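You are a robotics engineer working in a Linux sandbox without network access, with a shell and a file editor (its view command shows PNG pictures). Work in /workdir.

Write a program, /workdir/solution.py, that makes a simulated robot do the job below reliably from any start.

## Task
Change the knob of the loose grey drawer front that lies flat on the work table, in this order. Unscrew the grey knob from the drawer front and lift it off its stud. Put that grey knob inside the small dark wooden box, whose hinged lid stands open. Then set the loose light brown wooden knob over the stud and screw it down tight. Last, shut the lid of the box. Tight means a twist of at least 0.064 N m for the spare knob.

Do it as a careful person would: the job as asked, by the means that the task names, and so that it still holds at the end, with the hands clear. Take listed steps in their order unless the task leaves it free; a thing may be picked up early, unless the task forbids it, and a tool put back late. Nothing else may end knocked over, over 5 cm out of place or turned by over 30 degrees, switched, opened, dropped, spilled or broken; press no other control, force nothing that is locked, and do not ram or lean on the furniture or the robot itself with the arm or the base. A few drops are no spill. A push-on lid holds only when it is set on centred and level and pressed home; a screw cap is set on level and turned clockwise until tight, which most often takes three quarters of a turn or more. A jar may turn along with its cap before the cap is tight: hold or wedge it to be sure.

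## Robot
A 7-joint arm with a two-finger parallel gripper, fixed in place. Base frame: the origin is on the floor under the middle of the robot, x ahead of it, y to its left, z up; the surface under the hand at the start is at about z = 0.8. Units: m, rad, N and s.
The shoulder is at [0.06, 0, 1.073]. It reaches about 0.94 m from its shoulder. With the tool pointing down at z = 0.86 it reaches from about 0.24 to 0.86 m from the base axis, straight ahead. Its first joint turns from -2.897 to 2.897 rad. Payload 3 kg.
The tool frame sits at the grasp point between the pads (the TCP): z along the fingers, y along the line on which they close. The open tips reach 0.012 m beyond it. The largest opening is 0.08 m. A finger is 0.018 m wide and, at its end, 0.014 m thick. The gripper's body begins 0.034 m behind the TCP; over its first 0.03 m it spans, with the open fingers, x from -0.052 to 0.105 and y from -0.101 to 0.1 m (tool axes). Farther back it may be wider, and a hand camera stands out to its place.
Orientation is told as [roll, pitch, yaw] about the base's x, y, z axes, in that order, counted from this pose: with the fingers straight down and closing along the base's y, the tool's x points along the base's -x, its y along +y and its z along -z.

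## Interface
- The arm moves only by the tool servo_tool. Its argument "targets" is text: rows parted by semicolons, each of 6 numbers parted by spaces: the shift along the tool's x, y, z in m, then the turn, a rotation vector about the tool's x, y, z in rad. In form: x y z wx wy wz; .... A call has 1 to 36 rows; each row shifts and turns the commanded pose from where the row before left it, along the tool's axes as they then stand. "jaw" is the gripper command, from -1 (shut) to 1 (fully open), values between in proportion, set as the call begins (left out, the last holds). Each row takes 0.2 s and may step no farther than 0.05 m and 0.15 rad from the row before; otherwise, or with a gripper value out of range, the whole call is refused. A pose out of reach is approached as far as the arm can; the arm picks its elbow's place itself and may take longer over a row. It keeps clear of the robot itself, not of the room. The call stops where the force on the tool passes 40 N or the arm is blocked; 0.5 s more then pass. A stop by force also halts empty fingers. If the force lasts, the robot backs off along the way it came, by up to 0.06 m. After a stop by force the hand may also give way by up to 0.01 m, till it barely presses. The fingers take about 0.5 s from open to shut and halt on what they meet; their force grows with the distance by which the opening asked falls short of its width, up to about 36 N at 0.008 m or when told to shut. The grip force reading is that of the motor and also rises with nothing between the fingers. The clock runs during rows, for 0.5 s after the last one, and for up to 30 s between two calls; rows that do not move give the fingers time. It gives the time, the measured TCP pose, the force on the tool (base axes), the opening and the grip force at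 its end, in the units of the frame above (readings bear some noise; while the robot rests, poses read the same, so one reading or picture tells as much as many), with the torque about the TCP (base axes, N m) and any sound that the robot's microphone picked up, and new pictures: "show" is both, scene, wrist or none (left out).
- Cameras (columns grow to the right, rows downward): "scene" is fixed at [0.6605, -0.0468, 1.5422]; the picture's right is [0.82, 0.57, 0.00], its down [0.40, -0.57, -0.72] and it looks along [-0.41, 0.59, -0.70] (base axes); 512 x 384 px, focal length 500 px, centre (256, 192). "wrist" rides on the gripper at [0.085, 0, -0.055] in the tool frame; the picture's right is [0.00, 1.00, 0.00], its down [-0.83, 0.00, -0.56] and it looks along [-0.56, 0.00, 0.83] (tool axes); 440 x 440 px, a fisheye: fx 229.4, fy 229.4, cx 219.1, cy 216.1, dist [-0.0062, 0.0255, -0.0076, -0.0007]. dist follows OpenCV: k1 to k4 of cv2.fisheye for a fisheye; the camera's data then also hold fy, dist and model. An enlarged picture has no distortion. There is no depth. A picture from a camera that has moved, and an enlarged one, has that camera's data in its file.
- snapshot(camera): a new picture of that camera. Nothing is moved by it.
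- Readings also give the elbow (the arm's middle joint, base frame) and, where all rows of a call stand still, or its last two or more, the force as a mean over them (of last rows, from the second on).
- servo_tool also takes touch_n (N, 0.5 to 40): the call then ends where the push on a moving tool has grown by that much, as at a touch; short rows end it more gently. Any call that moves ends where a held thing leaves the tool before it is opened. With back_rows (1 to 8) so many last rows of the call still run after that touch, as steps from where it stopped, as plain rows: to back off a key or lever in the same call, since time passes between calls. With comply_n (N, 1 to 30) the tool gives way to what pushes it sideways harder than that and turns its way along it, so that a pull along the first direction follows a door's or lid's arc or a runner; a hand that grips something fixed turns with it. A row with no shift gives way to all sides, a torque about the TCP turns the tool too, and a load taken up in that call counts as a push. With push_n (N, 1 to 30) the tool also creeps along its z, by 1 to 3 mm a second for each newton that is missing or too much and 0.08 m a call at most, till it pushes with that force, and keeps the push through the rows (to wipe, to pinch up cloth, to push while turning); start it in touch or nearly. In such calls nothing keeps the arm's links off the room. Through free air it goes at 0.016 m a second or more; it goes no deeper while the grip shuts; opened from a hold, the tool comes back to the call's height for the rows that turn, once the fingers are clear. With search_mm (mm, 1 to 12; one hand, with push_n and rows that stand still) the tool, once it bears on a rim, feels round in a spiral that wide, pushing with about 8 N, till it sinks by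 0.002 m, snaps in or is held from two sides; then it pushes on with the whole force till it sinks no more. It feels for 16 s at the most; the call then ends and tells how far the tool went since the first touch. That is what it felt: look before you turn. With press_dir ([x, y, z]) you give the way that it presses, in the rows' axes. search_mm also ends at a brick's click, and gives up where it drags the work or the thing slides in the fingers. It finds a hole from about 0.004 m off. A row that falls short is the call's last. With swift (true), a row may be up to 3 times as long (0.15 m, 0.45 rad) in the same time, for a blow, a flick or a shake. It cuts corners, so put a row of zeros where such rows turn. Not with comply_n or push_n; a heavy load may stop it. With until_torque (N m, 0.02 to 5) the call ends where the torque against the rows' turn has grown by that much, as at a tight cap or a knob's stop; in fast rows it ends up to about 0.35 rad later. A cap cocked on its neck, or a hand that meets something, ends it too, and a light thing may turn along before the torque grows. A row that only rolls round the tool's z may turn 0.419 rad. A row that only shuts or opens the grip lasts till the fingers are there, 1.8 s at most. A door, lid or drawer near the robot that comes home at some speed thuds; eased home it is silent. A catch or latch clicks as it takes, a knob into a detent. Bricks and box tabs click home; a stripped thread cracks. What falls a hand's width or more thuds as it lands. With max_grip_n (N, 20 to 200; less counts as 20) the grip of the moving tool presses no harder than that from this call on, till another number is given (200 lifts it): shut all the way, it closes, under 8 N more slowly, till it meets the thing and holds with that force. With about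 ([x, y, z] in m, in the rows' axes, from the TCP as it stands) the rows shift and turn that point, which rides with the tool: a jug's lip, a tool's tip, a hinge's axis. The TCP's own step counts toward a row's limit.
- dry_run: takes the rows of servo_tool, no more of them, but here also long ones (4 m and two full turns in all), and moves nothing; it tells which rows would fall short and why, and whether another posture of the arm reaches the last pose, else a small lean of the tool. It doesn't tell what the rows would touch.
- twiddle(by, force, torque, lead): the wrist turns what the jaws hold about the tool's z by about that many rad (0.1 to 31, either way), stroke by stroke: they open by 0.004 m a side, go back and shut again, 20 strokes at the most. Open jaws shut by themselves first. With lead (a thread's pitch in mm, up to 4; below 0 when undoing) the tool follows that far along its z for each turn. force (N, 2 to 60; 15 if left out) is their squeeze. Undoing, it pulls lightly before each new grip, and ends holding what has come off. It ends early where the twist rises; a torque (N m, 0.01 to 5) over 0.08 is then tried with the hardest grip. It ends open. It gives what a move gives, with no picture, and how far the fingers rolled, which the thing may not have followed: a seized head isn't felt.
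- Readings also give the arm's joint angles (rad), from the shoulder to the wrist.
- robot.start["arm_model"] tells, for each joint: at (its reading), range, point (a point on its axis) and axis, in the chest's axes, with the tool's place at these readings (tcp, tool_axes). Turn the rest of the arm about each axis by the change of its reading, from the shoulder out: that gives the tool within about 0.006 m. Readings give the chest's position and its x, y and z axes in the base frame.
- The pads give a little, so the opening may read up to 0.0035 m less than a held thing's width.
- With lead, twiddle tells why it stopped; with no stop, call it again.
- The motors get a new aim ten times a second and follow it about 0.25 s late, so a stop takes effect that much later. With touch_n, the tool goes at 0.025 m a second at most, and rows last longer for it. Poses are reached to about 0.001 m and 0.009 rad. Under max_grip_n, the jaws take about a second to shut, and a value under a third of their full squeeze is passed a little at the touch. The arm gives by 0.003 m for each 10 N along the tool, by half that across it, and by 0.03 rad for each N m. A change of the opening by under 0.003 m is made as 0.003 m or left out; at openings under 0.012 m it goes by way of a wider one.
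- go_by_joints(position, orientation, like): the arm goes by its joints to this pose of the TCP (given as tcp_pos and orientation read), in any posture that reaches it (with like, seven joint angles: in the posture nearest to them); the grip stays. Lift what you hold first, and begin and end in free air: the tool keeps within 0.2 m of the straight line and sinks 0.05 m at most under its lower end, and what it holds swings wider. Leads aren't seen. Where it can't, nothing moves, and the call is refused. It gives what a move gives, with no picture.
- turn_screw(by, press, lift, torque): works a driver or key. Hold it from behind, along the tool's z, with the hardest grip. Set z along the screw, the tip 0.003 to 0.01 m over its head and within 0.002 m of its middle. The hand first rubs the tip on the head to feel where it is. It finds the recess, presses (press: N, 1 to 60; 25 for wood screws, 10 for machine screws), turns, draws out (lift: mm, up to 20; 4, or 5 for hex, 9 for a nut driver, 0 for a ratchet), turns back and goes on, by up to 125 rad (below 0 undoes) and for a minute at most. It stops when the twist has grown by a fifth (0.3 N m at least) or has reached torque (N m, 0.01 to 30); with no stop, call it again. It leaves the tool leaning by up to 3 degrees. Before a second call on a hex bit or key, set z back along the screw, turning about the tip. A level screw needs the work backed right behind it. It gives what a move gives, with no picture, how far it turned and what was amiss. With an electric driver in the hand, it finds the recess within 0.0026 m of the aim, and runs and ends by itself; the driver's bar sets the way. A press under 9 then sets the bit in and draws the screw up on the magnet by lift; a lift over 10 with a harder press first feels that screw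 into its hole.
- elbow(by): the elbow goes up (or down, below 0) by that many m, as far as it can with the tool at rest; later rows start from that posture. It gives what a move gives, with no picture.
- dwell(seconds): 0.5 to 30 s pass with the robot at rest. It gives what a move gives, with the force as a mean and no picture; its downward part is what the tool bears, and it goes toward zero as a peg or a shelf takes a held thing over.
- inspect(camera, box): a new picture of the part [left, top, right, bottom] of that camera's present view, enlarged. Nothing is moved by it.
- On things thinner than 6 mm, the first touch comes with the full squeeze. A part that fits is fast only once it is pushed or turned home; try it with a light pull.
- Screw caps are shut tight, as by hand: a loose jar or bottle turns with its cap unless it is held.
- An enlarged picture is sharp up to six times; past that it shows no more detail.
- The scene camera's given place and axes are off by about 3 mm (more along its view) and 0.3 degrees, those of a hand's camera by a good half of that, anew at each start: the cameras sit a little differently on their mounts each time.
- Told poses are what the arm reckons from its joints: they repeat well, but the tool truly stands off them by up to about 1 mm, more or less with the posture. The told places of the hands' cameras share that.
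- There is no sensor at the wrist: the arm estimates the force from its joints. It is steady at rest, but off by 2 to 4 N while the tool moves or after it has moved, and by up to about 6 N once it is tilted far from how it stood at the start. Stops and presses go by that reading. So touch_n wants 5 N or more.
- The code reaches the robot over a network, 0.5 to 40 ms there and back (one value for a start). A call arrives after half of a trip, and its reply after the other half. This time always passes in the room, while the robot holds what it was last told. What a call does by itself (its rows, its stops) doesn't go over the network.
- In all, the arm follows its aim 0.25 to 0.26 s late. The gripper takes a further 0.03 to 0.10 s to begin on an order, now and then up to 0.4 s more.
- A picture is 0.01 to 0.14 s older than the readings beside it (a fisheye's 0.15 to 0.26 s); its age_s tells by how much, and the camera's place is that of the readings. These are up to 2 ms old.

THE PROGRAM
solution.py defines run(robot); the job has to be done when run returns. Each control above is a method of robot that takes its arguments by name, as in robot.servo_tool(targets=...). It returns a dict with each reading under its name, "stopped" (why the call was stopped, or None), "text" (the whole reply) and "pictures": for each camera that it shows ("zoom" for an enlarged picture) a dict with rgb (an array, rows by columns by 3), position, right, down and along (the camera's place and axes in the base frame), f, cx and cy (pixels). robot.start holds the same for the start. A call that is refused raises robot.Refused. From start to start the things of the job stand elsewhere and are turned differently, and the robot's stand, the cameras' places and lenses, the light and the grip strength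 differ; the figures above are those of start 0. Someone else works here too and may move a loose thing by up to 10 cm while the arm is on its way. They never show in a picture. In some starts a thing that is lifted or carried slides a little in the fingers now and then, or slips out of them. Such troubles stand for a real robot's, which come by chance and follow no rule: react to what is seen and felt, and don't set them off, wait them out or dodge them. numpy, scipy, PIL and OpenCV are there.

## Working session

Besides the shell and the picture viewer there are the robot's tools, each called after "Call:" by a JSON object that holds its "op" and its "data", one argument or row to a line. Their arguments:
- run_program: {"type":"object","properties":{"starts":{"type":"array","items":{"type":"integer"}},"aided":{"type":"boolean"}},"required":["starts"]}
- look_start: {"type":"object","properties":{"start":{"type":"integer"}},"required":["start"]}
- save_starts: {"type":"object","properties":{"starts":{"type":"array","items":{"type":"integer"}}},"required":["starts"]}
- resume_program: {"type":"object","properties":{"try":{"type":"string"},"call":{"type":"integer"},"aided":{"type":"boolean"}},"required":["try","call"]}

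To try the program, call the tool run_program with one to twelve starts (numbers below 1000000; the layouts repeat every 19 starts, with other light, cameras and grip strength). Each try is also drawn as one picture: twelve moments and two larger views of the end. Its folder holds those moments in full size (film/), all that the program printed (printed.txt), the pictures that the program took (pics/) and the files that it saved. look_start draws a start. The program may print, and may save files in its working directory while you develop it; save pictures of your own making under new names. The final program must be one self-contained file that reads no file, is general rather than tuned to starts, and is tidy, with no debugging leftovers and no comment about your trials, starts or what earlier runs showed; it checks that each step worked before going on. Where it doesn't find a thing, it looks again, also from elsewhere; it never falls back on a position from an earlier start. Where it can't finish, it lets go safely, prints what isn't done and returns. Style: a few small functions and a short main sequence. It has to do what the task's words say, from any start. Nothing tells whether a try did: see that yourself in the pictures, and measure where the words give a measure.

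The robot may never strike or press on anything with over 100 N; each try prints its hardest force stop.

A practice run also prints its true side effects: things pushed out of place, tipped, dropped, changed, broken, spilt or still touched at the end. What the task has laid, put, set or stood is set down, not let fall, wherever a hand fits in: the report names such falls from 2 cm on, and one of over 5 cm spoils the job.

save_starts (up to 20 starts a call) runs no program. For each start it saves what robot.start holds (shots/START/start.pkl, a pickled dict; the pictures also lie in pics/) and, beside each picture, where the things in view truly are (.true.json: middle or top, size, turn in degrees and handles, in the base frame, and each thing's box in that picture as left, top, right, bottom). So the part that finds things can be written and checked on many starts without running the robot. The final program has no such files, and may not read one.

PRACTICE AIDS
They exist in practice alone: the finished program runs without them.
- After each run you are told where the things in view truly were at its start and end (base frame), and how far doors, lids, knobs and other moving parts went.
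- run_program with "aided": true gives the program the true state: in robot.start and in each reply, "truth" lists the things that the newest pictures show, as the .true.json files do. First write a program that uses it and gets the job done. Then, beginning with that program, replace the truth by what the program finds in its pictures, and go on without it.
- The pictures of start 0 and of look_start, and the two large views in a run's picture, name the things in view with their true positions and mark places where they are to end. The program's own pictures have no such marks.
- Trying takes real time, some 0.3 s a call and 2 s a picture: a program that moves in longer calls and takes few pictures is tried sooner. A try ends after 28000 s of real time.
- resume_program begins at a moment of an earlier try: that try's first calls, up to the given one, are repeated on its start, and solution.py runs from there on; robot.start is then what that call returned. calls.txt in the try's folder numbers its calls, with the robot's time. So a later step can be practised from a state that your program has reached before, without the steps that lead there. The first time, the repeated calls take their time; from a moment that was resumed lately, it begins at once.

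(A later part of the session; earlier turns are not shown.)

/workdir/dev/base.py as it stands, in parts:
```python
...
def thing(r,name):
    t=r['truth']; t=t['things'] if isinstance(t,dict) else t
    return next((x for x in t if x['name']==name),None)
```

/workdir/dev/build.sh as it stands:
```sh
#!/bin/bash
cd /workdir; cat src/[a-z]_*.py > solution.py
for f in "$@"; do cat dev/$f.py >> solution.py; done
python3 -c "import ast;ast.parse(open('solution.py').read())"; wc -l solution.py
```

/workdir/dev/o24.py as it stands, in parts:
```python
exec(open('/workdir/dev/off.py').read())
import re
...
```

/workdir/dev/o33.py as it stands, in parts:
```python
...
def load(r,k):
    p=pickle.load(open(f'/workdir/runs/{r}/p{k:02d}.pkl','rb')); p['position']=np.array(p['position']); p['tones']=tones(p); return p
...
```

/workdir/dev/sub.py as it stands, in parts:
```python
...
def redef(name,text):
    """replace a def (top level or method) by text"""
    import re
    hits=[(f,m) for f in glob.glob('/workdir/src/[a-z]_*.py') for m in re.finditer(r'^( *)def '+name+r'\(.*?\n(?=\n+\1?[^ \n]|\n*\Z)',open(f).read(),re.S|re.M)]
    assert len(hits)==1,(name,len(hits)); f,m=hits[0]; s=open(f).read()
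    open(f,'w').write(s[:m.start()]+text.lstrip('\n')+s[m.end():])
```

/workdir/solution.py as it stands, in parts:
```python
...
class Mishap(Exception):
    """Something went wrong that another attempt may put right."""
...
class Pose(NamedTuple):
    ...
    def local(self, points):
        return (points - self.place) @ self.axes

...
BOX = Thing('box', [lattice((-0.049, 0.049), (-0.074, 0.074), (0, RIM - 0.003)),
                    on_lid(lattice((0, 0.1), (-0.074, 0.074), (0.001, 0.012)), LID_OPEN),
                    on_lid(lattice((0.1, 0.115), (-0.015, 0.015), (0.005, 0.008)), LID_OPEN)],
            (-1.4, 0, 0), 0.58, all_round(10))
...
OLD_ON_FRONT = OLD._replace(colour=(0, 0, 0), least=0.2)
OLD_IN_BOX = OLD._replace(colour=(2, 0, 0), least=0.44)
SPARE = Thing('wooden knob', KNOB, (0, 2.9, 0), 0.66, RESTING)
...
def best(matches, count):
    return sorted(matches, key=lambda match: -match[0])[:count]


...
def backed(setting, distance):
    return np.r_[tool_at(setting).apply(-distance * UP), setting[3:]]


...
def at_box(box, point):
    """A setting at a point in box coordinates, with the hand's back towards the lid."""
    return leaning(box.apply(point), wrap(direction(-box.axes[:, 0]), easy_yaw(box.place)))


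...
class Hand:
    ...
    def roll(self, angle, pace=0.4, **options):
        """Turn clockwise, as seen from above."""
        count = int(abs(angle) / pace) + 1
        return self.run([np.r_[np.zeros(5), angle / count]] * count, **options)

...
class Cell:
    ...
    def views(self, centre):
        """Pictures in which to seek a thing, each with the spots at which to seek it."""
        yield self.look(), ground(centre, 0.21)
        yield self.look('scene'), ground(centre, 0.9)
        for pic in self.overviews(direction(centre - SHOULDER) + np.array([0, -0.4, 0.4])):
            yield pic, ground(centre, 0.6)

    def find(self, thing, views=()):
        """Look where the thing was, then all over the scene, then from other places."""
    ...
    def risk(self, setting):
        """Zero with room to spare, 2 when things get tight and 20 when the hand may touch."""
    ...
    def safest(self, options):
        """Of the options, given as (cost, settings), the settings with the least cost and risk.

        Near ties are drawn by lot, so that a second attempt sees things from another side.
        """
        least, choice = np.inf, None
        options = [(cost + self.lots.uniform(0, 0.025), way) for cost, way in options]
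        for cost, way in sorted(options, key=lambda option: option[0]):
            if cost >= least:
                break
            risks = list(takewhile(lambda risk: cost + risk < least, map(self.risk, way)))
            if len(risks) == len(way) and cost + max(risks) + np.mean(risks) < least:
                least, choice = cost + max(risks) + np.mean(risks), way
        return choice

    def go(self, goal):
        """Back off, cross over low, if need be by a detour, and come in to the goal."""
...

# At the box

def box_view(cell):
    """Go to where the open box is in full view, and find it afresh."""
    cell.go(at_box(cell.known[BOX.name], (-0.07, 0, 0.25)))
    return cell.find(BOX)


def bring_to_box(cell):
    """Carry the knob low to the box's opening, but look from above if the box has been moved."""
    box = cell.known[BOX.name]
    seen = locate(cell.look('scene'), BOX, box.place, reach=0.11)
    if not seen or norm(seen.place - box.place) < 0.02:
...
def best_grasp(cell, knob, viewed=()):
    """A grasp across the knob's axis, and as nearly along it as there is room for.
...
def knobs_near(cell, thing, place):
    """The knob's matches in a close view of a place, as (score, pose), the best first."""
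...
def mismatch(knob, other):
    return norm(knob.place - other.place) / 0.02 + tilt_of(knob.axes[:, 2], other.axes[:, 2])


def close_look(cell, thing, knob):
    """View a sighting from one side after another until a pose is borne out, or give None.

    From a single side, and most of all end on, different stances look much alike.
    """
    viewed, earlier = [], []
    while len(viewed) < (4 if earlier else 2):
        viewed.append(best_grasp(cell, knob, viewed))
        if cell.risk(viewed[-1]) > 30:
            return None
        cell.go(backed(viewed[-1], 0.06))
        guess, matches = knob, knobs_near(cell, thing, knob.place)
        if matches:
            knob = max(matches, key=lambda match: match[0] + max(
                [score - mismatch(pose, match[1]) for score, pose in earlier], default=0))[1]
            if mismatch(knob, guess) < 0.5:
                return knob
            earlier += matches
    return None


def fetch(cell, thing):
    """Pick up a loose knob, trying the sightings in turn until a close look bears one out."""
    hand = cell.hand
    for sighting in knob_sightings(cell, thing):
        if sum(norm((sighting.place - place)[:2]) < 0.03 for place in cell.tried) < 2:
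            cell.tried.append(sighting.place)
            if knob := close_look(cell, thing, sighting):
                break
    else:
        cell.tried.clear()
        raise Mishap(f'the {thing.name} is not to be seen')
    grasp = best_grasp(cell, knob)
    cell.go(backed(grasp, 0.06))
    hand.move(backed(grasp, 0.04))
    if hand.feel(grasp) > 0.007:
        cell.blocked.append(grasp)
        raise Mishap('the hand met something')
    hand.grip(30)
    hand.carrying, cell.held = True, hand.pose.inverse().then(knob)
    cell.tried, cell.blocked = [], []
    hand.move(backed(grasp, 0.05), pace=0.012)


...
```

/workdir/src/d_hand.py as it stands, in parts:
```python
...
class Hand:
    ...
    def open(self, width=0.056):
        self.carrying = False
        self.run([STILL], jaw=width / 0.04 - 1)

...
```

```bash
cd /workdir; sed -n 322,392p runs/048_start602/log.txt | cut -c1-190; echo ...; sed -n 578,600p runs/048_start602/log.txt | cut -c1-190; echo; sed -n 1495,1535p runs/048_start605/log.txt | cut -c1-190
```

```text
   see box OK 0.69/0.00 err 0.3 -1.5 0.0
   plan 47 risk 0.00 top 0.955 to [0.54 0.45 0.94 2.73 0.   0.  ] 10.5s
235 t427 n10  [0.2278, 0.4716, 0.9555] [0.002, -0.005, 0.312] F [1.8, 1.3, -0.3]  T -0.08 w 0.0349 q7 0.918  
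236 t428 n3  [0.2274, 0.4723, 0.9553] [-0.042, 0.087, 0.313] F [1.2, 0.0, -0.2]  T 0.0 w 0.0349 q7 0.862  
237 t429 n1 {'jaw': 0.3} [0.2246, 0.4558, 0.9548] [-0.042, 0.087, 0.313] F [1.6, 0.9, -0.2]  T 0.03 w 0.0518 q7 0.859 ['heard: thud'] 
238 t430 n1 {'jaw': -1} [0.2246, 0.4558, 0.9548] [-0.042, 0.087, 0.313] F [1.59, 0.96, -0.21] M T 0.03 w 0.0 q7 0.859  
## stow: forced slip at [224.6 455.8 954.8]
239 t431 n3  [0.2246, 0.4558, 0.9548] [-0.042, 0.087, 0.313] F [1.63, 0.98, -0.2] M T 0.02 w 0.0 q7 0.859  
240 t432 n1 {'jaw': 0.3999999999999999} [0.2246, 0.4558, 0.9548] [-0.042, 0.087, 0.313] F [1.65, 0.96, -0.2] M T 0.02 w 0.0557 q7 0.859  
241 t433 n2  [0.2246, 0.4558, 0.9548] [-0.042, 0.087, 0.313] F [1.64, 0.98, -0.19] M T 0.02 w 0.0557 q7 0.859  
   plan 30 risk 0.00 top 1.050 to [0.45 0.49 1.05 2.73 0.   0.  ] 0.1s
242 t440 n31  [0.4502, 0.4955, 1.0493] [0.0, -0.005, 2.73] F [2.8, 0.5, 0.5]  T 0.09 w 0.0557 q7 -1.819  
243 t441 n3  [0.4501, 0.4941, 1.0503] [0.002, 0.004, 2.729] F [1.0, 0.6, 0.1]  T -0.02 w 0.0557 q7 -1.812  
   MOVED wooden knob [0.226, 0.508, 0.863] -133.0 -> [0.449, 0.519, 0.817] -44.0 180 None
244 pic p34 wrist
   see box OK 0.88/0.33 err -0.2 -2.0 0.0
245 pic p35 zoom
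   see inbox NONE 0.26/0.00 err 48.0 -37.0 10.7 tilt 155/180
   plan 25 risk 0.00 top 0.854 to [ 0.29  0.62  0.85  4.07 -0.    0.  ] 0.1s
   plan 24 risk 0.00 top 1.050 to [ 0.29  0.62  1.04 -0.13  0.    0.  ] 0.1s
246 t450 n25  [0.2873, 0.621, 1.0402] [0.0, 0.002, -0.127] F [1.1, -1.0, 0.3]  T -0.1 w 0.0557 q7 1.304  
247 t451 n3  [0.2873, 0.6209, 1.0404] [0.002, 0.002, -0.126] F [1.0, -0.9, 0.2]  T -0.09 w 0.0557 q7 1.302  
248 pic p36 wrist
   see front OK 0.83/0.45 err 0.9 0.9 0.0
249 pic p37 zoom
   see old OK 0.31/0.22 err -24.9 13.1 30.2 tilt 155/180
   plan 2 risk 4.71 top 0.899 to [ 0.4   0.55  0.9  -0.67 -0.31 -0.39] 1.8s
   plan 9 risk 0.00 top 1.040 to [ 0.4   0.55  0.9  -0.67 -0.31 -0.39] 0.1s
250 t460 n10  [0.398, 0.5508, 0.8992] [-0.002, -0.503, -0.681] F [2.3, -0.5, -1.4]  T 0.07 w 0.0557 q7 1.986  
251 t461 n3  [0.399, 0.5522, 0.8986] [-0.002, -0.503, -0.672] F [0.6, 1.0, -0.2]  T 0.03 w 0.0557 q7 1.977  
252 pic p38 zoom
   see old NONE 0.14/0.00 err -0.6 4.0 0.5 tilt 0/180
   see old OK 0.37/0.00 err 13.9 -12.2 -2.2 tilt 68/180
   see old OK 0.41/0.00 err -0.4 5.1 3.4 tilt 139/180
   see old OK 0.45/0.00 err -0.6 2.6 2.7 tilt 155/180
   see old OK 0.41/0.00 err -0.9 1.9 0.5 tilt 180/180
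   plan 2 risk 123.16 top 0.876 to [ 0.43  0.53  0.88 -0.21 -0.06 -0.29] 2.2s
   plan 2 risk 0.03 top 0.906 to [ 0.17  0.73  0.91  1.77 -0.1  -0.02] 0.6s
   plan 21 risk 0.00 top 0.906 to [ 0.17  0.73  0.91  1.77 -0.1  -0.02] 0.2s
253 t470 n22  [0.1663, 0.7334, 0.9061] [-0.002, 0.091, 1.777] F [1.5, 0.2, -1.3]  T 0.05 w 0.0557 q7 -0.232  
254 t471 n3  [0.1678, 0.7337, 0.9063] [0.0, 0.103, 1.775] F [1.9, -0.9, -0.6]  T 0.07 w 0.0557 q7 -0.236  
255 pic p39 zoom
   see old NONE 0.09/0.00 err -282.6 210.5 0.5 tilt 0/180
   see old NONE 0.17/0.00 err -254.4 185.2 -2.2 tilt 68/180
   see old NONE 0.12/0.00 err -259.8 192.4 3.4 tilt 139/180
   see old NONE 0.15/0.00 err -253.6 187.6 2.7 tilt 155/180
   see old NONE 0.08/0.00 err -263.0 200.0 0.5 tilt 180/180
   plan 2 risk 0.05 top 0.888 to [ 0.13  0.72  0.89  3.27  0.1  -0.79] 0.8s
   plan 22 risk 0.00 top 0.906 to [ 0.13  0.72  0.89  3.27  0.1  -0.79] 0.3s
256 t478 n23  [0.1267, 0.722, 0.8879] [0.0, 0.798, -3.012] F [1.2, -1.4, -2.6]  T 0.24 w 0.0557 q7 -1.054  
257 t479 n3  [0.1259, 0.7227, 0.8882] [0.0, 0.798, -3.012] F [0.7, -0.8, -1.4]  T 0.22 w 0.0557 q7 -1.054  
258 pic p40 zoom
   see old NONE 0.18/0.00 err -259.0 192.7 0.5 tilt 0/180
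   see old NONE 0.17/0.00 err -257.5 194.0 -2.2 tilt 68/180
   see old NONE 0.22/0.00 err -257.1 195.8 3.4 tilt 139/180
   see old NONE 0.23/0.00 err -256.7 195.0 2.7 tilt 155/180
   see old NONE 0.16/0.00 err -258.8 192.9 0.5 tilt 180/180
   plan 2 risk 20.23 top 0.902 to [ 0.41  0.54  0.9  -0.39 -0.15 -0.37] 1.9s
   plan 33 risk 2.76 top 0.902 to [ 0.41  0.54  0.9  -0.39 -0.15 -0.37] 39.2s
259 t516 n34  [0.4077, 0.5349, 0.9024] [-0.002, -0.407, -0.393] F [0.4, 1.1, 1.1]  T 0.07 w 0.0557 q7 1.738  
260 t517 n3  [0.4078, 0.5348, 0.9026] [0.002, -0.4, -0.393] F [-0.9, 1.6, 0.4]  T -0.08 w 0.0557 q7 1.733  
   MOVED keepsake box [0.514, 0.469, 0.837] 67.0 -> [0.505, 0.383, 0.837] 56.0 0 None
   MOVED keepsake box lid [0.453, 0.495, 0.925] None -> [0.451, 0.42, 0.925] None None 100.0
261 pic p41 zoom
   see old NONE 0.18/0.00 err 2.2 0.8 0.5 tilt 0/180
   see old OK 0.38/0.00 err 17.6 -3.7 -2.2 tilt 68/180
   see old OK 0.38/0.00 err 8.1 0.2 3.4 tilt 139/180
   see old NONE 0.31/0.00 err 2.8 1.8 2.7 tilt 155/180
   see old OK 0.54/0.00 err 3.9 0.1 0.5 tilt 180/180
   plan 2 risk 121.08 top 0.874 to [ 0.43  0.53  0.87  2.57 -0.22 -0.34] 2.2s
   plan 2 risk 0.15 top 0.906 to [ 0.2   0.75  0.91  1.04  0.09 -0.05] 1.2s
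...
   see old NONE 0.09/0.00 err -19.7 -188.1 0.5 tilt 0/180
   see old NONE 0.14/0.00 err -17.0 -191.7 -2.2 tilt 68/180
   see old NONE 0.12/0.00 err 31.0 -201.6 3.4 tilt 139/180
   see old NONE 0.13/0.00 err 33.4 -202.7 2.7 tilt 155/180
   see old NONE 0.06/0.00 err 28.2 -191.3 0.5 tilt 180/180
315 pic p75 zoom
   see old NONE 0.06/0.00 err 67.8 34.0 0.5 tilt 0/180
   see old NONE 0.12/0.00 err 25.0 -14.2 -2.2 tilt 68/180
   see old NONE 0.07/0.00 err 69.2 33.3 3.4 tilt 139/180
   see old NONE 0.08/0.00 err 75.3 24.3 2.7 tilt 155/180
   see old NONE 0.07/0.00 err 81.2 24.9 0.5 tilt 180/180
## stow: the grey knob is not to be seen
316 t588 n3  [0.1751, 0.6095, 1.2504] [0.003, -0.002, -1.758] F [0.34, 0.96, 0.32] M T -0.04 w 0.0557 q7 -2.93  
317 t589 n1 {'jaw': 0.3999999999999999} [0.1751, 0.6095, 1.2504] [0.003, -0.002, -1.758] F [0.37, 0.95, 0.3] M T -0.05 w 0.0557 q7 -2.93  
318 t590 n2  [0.1751, 0.6095, 1.2504] [0.003, -0.002, -1.758] F [0.36, 0.95, 0.31] M T -0.06 w 0.0557 q7 -2.93  
   plan 16 risk 0.00 top 1.250 to [0.45 0.5  1.05 2.73 0.   0.  ] 0.0s
319 t594 n17  [0.4498, 0.4947, 1.0493] [0.0, -0.002, 2.73] F [0.3, 1.1, -0.4]  T 0.04 w 0.0557 q7 -1.665  
320 t595 n3  [0.4503, 0.4953, 1.0505] [0.0, -0.002, 2.731] F [1.3, 1.7, 0.5]  T -0.05 w 0.0557 q7 -1.665  
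321 pic p76 wrist
   see box OK 0.72/0.52 err 1.4 -1.6 0.0
322 pic p77 zoom
   see inbox OK 0.45/0.00 err 37.7 -119.3 11.4 tilt 139/180
===== calibrate bias [0. 0. 0.]

952 t1780 n24 {'until_torque': 0.18} [0.2862, 0.6143, 0.8547] [0.004, 0.004, 0.072] F [-2.3, -2.4, 4.5]  T 0.21 w 0.0348 q7 1.204  
953 t1781 n1 {'jaw': 0.3999999999999999} [0.2861, 0.6142, 0.8547] [0.005, 0.004, 0.072] F [-1.88, 0.8, 0.14] M T 0.23 w 0.056 q7 1.204  
954 t1784 n11  [0.2863, 0.614, 0.8528] [-0.002, 0.002, -2.009] F [-2.0, 0.6, -0.4]  T 0.0 w 0.056 q7 -2.606  
955 t1785 n3  [0.2848, 0.6146, 0.8545] [-0.003, 0.002, -2.018] F [-1.1, -0.1, 0.2]  T -0.06 w 0.056 q7 -2.597  
956 t1787 n1 {'jaw': -1, 'max_grip_n': 20} [0.285, 0.6145, 0.8545] [-0.003, -0.005, -2.019] F [-1.46, -0.66, 0.43] M T 0.09 w 0.0344 q7 -2.601  
957 t1788 n3  [0.285, 0.6145, 0.8545] [-0.002, -0.005, -2.019] F [-1.3, -3.0, 7.1]  T 0.1 w 0.0344 q7 -2.601  
958 t1791 n24 {'until_torque': 0.18} [0.2846, 0.6149, 0.8541] [-0.002, -0.004, 2.3] F [-4.6, -3.1, 2.4]  T 0.02 w 0.0344 q7 -0.803  stopped in row 13: the torque grew by the amount asked; th
959 t1792 n1 {'jaw': 0.3999999999999999} [0.2848, 0.6151, 0.8541] [0.0, -0.004, 2.3] F [-3.16, 0.04, -0.19] M T -0.02 w 0.0556 q7 -0.803  
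960 t1794 n3  [0.2857, 0.6148, 0.8552] [-0.002, -0.004, 2.3] F [-2.4, -0.5, -0.2]  T -0.01 w 0.0556 q7 -0.806  
961 t1795 n1 {'jaw': -1, 'max_grip_n': 30} [0.2858, 0.6142, 0.8549] [0.0, -0.004, 2.293] F [-2.05, -0.73, -0.86] M T 0.12 w 0.0344 q7 -0.801  
962 t1797 n7  [0.2857, 0.6141, 0.8549] [0.002, 0.002, 2.169] F [-0.6, -0.7, 0.2]  T 0.06 w 0.0344 q7 -0.686  
963 t1798 n1 {'jaw': 0.3999999999999999} [0.2857, 0.6141, 0.8549] [0.002, 0.002, 2.169] F [-0.65, -0.53, 0.16] M T -0.05 w 0.0556 q7 -0.686  
   twist 0.11
964 t1799 n1 {'jaw': 0.3999999999999999} [0.2857, 0.6141, 0.8549] [0.002, 0.002, 2.169] F [-0.7, -0.51, 0.18] M T -0.04 w 0.0556 q7 -0.686  
965 t1800 n3  [0.2857, 0.6141, 0.8549] [0.002, 0.002, 2.169] F [-0.7, -0.6, 0.1]  T -0.05 w 0.0556 q7 -0.686  
966 t1802 n1 {'jaw': -1, 'max_grip_n': 30} [0.2857, 0.6142, 0.8549] [0.002, 0.002, 2.168] F [-0.72, -0.5, 0.14] M T -0.05 w 0.0344 q7 -0.684  
967 t1804 n7  [0.2857, 0.6139, 0.8549] [0.002, 0.002, 2.044] F [-0.6, 0.8, -0.6]  T 0.4 w 0.0344 q7 -0.572  
968 t1805 n1 {'jaw': 0.3999999999999999} [0.2857, 0.6139, 0.8548] [0.002, 0.002, 2.035] F [0.28, 0.98, 0.22] M T 0.13 w 0.0556 q7 -0.565  
   twist 0.27
969 t1805 n1 {'jaw': 0.3999999999999999} [0.2857, 0.6139, 0.8549] [0.002, 0.002, 2.035] F [0.74, 1.13, 0.58] M T 0.12 w 0.0556 q7 -0.565  
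970 t1806 n3  [0.2855, 0.6141, 0.8541] [-0.005, -0.003, 2.035] F [-2.7, 0.7, 0.5]  T 0.17 w 0.0556 q7 -0.562  
971 t1808 n1 {'jaw': -1, 'max_grip_n': 30} [0.2855, 0.6141, 0.8542] [-0.005, -0.003, 2.035] F [-2.82, 0.7, 0.55] M T 0.19 w 0.0344 q7 -0.562  
972 t1810 n4  [0.2851, 0.6142, 0.8542] [-0.005, -0.003, 1.979] F [-1.6, -0.5, -1.1]  T 0.24 w 0.0344 q7 -0.508  
973 t1811 n1 {'jaw': 0.3999999999999999} [0.2851, 0.6142, 0.8542] [-0.005, -0.004, 1.969] F [-1.97, -0.67, -0.67] M T -0.12 w 0.0556 q7 -0.501  
   twist 0.36
974 pic p123 wrist
   yaws 119.0 145.0 0.845 0.0012
   plan 26 risk 0.00 top 1.040 to [0.29 0.61 1.04 0.07 0.   0.  ] 0.0s
975 t1817 n27  [0.2861, 0.6142, 1.0404] [0.002, 0.002, 0.065] F [-2.6, -1.0, -0.1]  T 0.12 w 0.0556 q7 1.229  
976 t1818 n3  [0.2862, 0.6136, 1.0395] [0.002, 0.002, 0.075] F [-2.4, 0.1, -0.8]  T 0.03 w 0.0556 q7 1.22  
977 pic p124 wrist
   see front OK 0.72/0.40 err -0.7 -1.1 0.0
   plan 5 risk 0.00 top 1.040 to [0.28 0.61 0.91 0.07 0.   0.  ] 0.0s
978 t1821 n6  [0.284, 0.6129, 0.9056] [-0.005, -0.003, 0.073] F [-2.5, -0.2, -1.4]  T -0.04 w 0.0556 q7 1.272  
979 t1822 n3  [0.285, 0.6126, 0.9046] [0.0, 0.003, 0.065] F [-2.4, -0.1, 0.2]  T 0.04 w 0.0556 q7 1.272  
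980 pic p125 zoom
   see spare OK 0.93/0.00 err -0.5 -0.3 -0.9 tilt 0/0
===== shut_lid bias [-1.81  1.28 -0.32]
   plan 14 risk 0.00 top 1.050 to [ 0.56  0.33  1.05 -0.52  0.    0.  ] 0.0s
981 t1826 n15  [0.5646, 0.326, 1.0505] [0.003, -0.004, -0.519] F [-1.0, -0.2, 0.9]  T 0.15 w 0.0556 q7 1.101  
982 t1827 n3  [0.5647, 0.3264, 1.0498] [0.002, 0.004, -0.527] F [-1.8, -1.7, -0.4]  T 0.15 w 0.0556 q7 1.105  
```

```bash
cd /workdir; grep -h "see inbox" runs/0[2-9]*/log.txt | awk '{split($4,a,"/"); d=sqrt($6*$6+$7*$7); print (d<15?"true":"false"), a[1]}' | sort | awk '{k[$1]=k[$1]" "$2} END{for(i in k) print i":"k[i]}'; python3 - <<'EOF'
import pickle, numpy as np, cv2
ims=[]
for k in (35,40,41,76,77):
    p=pickle.load(open(f'/workdir/runs/048_start602/p{k:02d}.pkl','rb'))
    ims.append(cv2.resize(p['rgb'],(380,380)))
cv2.imwrite('/tmp/a.png',(255*(np.hstack(ims)/255)**.6).astype(np.uint8)[...,::-1])
EOF
```

```text
false: 0.17 0.18 0.18 0.19 0.19 0.19 0.19 0.20 0.20 0.20 0.20 0.20 0.20 0.21 0.21 0.21 0.21 0.21 0.21 0.21 0.21 0.21 0.21 0.21 0.21 0.21 0.21 0.21 0.21 0.21 0.21 0.22 0.22 0.22 0.22 0.22 0.22 0.22 0.22 0.22 0.22 0.22 0.22 0.22 0.22 0.22 0.23 0.23 0.23 0.23 0.23 0.23 0.23 0.23 0.23 0.23 0.23 0.23 0.23 0.23 0.23 0.24 0.24 0.24 0.24 0.24 0.24 0.24 0.24 0.24 0.24 0.25 0.25 0.25 0.25 0.25 0.25 0.25 0.25 0.26 0.26 0.26 0.26 0.26 0.26 0.26 0.26 0.26 0.26 0.26 0.27 0.27 0.27 0.27 0.28 0.28 0.29 0.29 0.30 0.32 0.33 0.33 0.33 0.34 0.34 0.35 0.35 0.37 0.37 0.38 0.45
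true: 0.54 0.55 0.55 0.59 0.59 0.61 0.62 0.67 0.69 0.69 0.70 0.70 0.70 0.71 0.71 0.71 0.71 0.72 0.72 0.73 0.73 0.73 0.74 0.74 0.74 0.75 0.77 0.77 0.77 0.78 0.79 0.79 0.81 0.82 0.83 0.83 0.84 0.84 0.84 0.85 0.85 0.86 0.87 0.87 0.87 0.88 0.88 0.88 0.88 0.89 0.89 0.89 0.91 0.93 0.93 0.93 0.93 0.93 0.93 0.93 0.94 0.94 0.94 0.94 0.94 0.94 0.94 0.95 0.95 0.95 0.95 0.95 0.95 0.95 0.95 0.95 0.96 0.96 0.96 0.96 0.96 0.96 0.96 0.96 0.97 0.97 0.97 0.97 0.97 0.97 0.97 0.97 0.97 0.97 0.97 0.98 0.98 0.98 0.98 0.98 0.98 0.98 0.99 0.99 0.99 0.99 0.99 0.99 0.99 1.00 1.01 1.01 1.01 1.02 1.03 1.03 1.03 1.03 1.03 1.03 1.04 1.04 1.04 1.05 1.05 1.05 1.06 1.06 1.06 1.06 1.06 1.06 1.07 1.08 1.09
```

View /tmp/a.png

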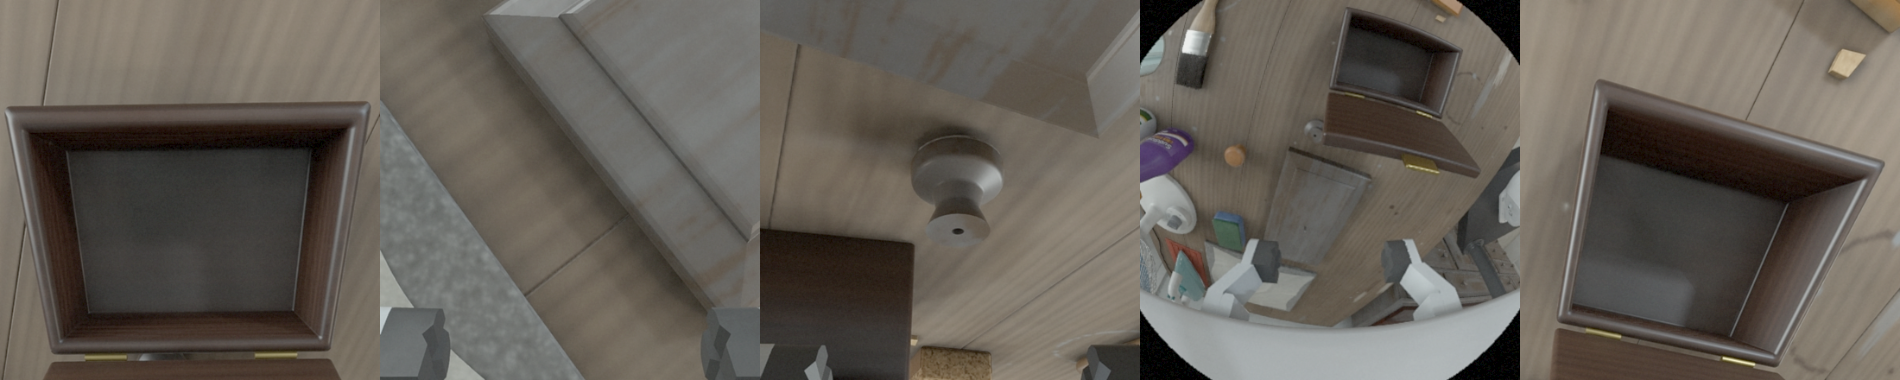

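```bash
cd /workdir; python3 - <<'EOF'
import sys; sys.path.insert(0,'/workdir/dev'); from sub import *
sub("colour=(2, 0, 0), least=0.44)","colour=(2, 0, 0), least=0.48)")
redef('box_view','''
def box_view(cell):
    """Go to where the open box is in full view and find it afresh; follow it if it has moved."""
    for _ in range(2):
        cell.go(at_box(cell.known[BOX.name], (-0.07, 0, 0.25)))
        box = cell.find(BOX)
        if norm(box.local(cell.hand.pose.place) - (-0.07, 0, 0.25)) < 0.02:
            break
    return box
''')
redef('close_look','''
def close_look(cell, thing, knob):
    """View a sighting from one side after another until a pose is borne out, or give None.

    From a single side, and most of all end on, different stances look much alike. So each
    match gains by what speaks for a like pose in the earlier views.
    """
    viewed, rated, rating = [], [], 0
    while len(viewed) < (4 if rated else 2):
        viewed.append(best_grasp(cell, knob, viewed))
        if cell.risk(viewed[-1]) > 30:
            break
        cell.go(backed(viewed[-1], 0.06))
        guess = knob
        rated += [(score + max([0, *(gain - mismatch(pose, other) for gain, other in rated)]), pose)
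                  for score, pose in knobs_near(cell, thing, knob.place)]
        rating, knob = best([*rated, (0, guess)], 1)[0]
        if knob is not guess and mismatch(knob, guess) < 0.5:
            return knob
    return knob if rating > thing.least + 0.15 else None
''')
sub('''            risks = list(takewhile(lambda risk: cost + risk < least, map(self.risk, way)))
''','''            risks = map(self.risk, np.roll(way, 1, 0))
            risks = list(takewhile(lambda risk: cost + risk < least, risks))
''')
sub('''    grasp = best_grasp(cell, knob)
    cell.go(backed(grasp, 0.06))
''','''    grasp = best_grasp(cell, knob)
    if cell.risk(grasp) > 30:
        raise Mishap(f'there is no room to grasp the {thing.name}')
    cell.go(backed(grasp, 0.06))
''')
EOF
dev/build.sh; awk 'length>100' solution.py; grep -n "0.07, 0, 0.25" solution.py
```

```text
1185 solution.py
800:        cell.go(at_box(cell.known[BOX.name], (-0.07, 0, 0.25)))
802:        if norm(box.local(cell.hand.pose.place) - (-0.07, 0, 0.25)) < 0.02:
829:    cell.go(at_box(box, (-0.07, 0, 0.25)))
```

```bash
cd /workdir; python3 - <<'EOF'
import sys; sys.path.insert(0,'/workdir/dev'); from sub import *
sub("cell.go(at_box(cell.known[BOX.name], (-0.07, 0, 0.25)))","cell.go(at_box(cell.known[BOX.name], BOX_VIEW))")
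sub("box.local(cell.hand.pose.place) - (-0.07, 0, 0.25))","box.local(cell.hand.pose.place) - BOX_VIEW)")
sub("cell.go(at_box(box, (-0.07, 0, 0.25)))","cell.go(at_box(box, BOX_VIEW))")
sub('''# At the box

''','''# At the box

BOX_VIEW = (-0.07, 0, 0.25)     # where the hand looks into the box from, in its coordinates


''')
EOF
dev/build.sh; awk 'length>100' solution.py; python3 -m pyflakes solution.py 2>&1 | head; cp solution.py old/solution_049.py; rm -rf /tmp/src_049; cp -r src /tmp/src_049
```

```text
1188 solution.py
python3.13: No module named pyflakes
```

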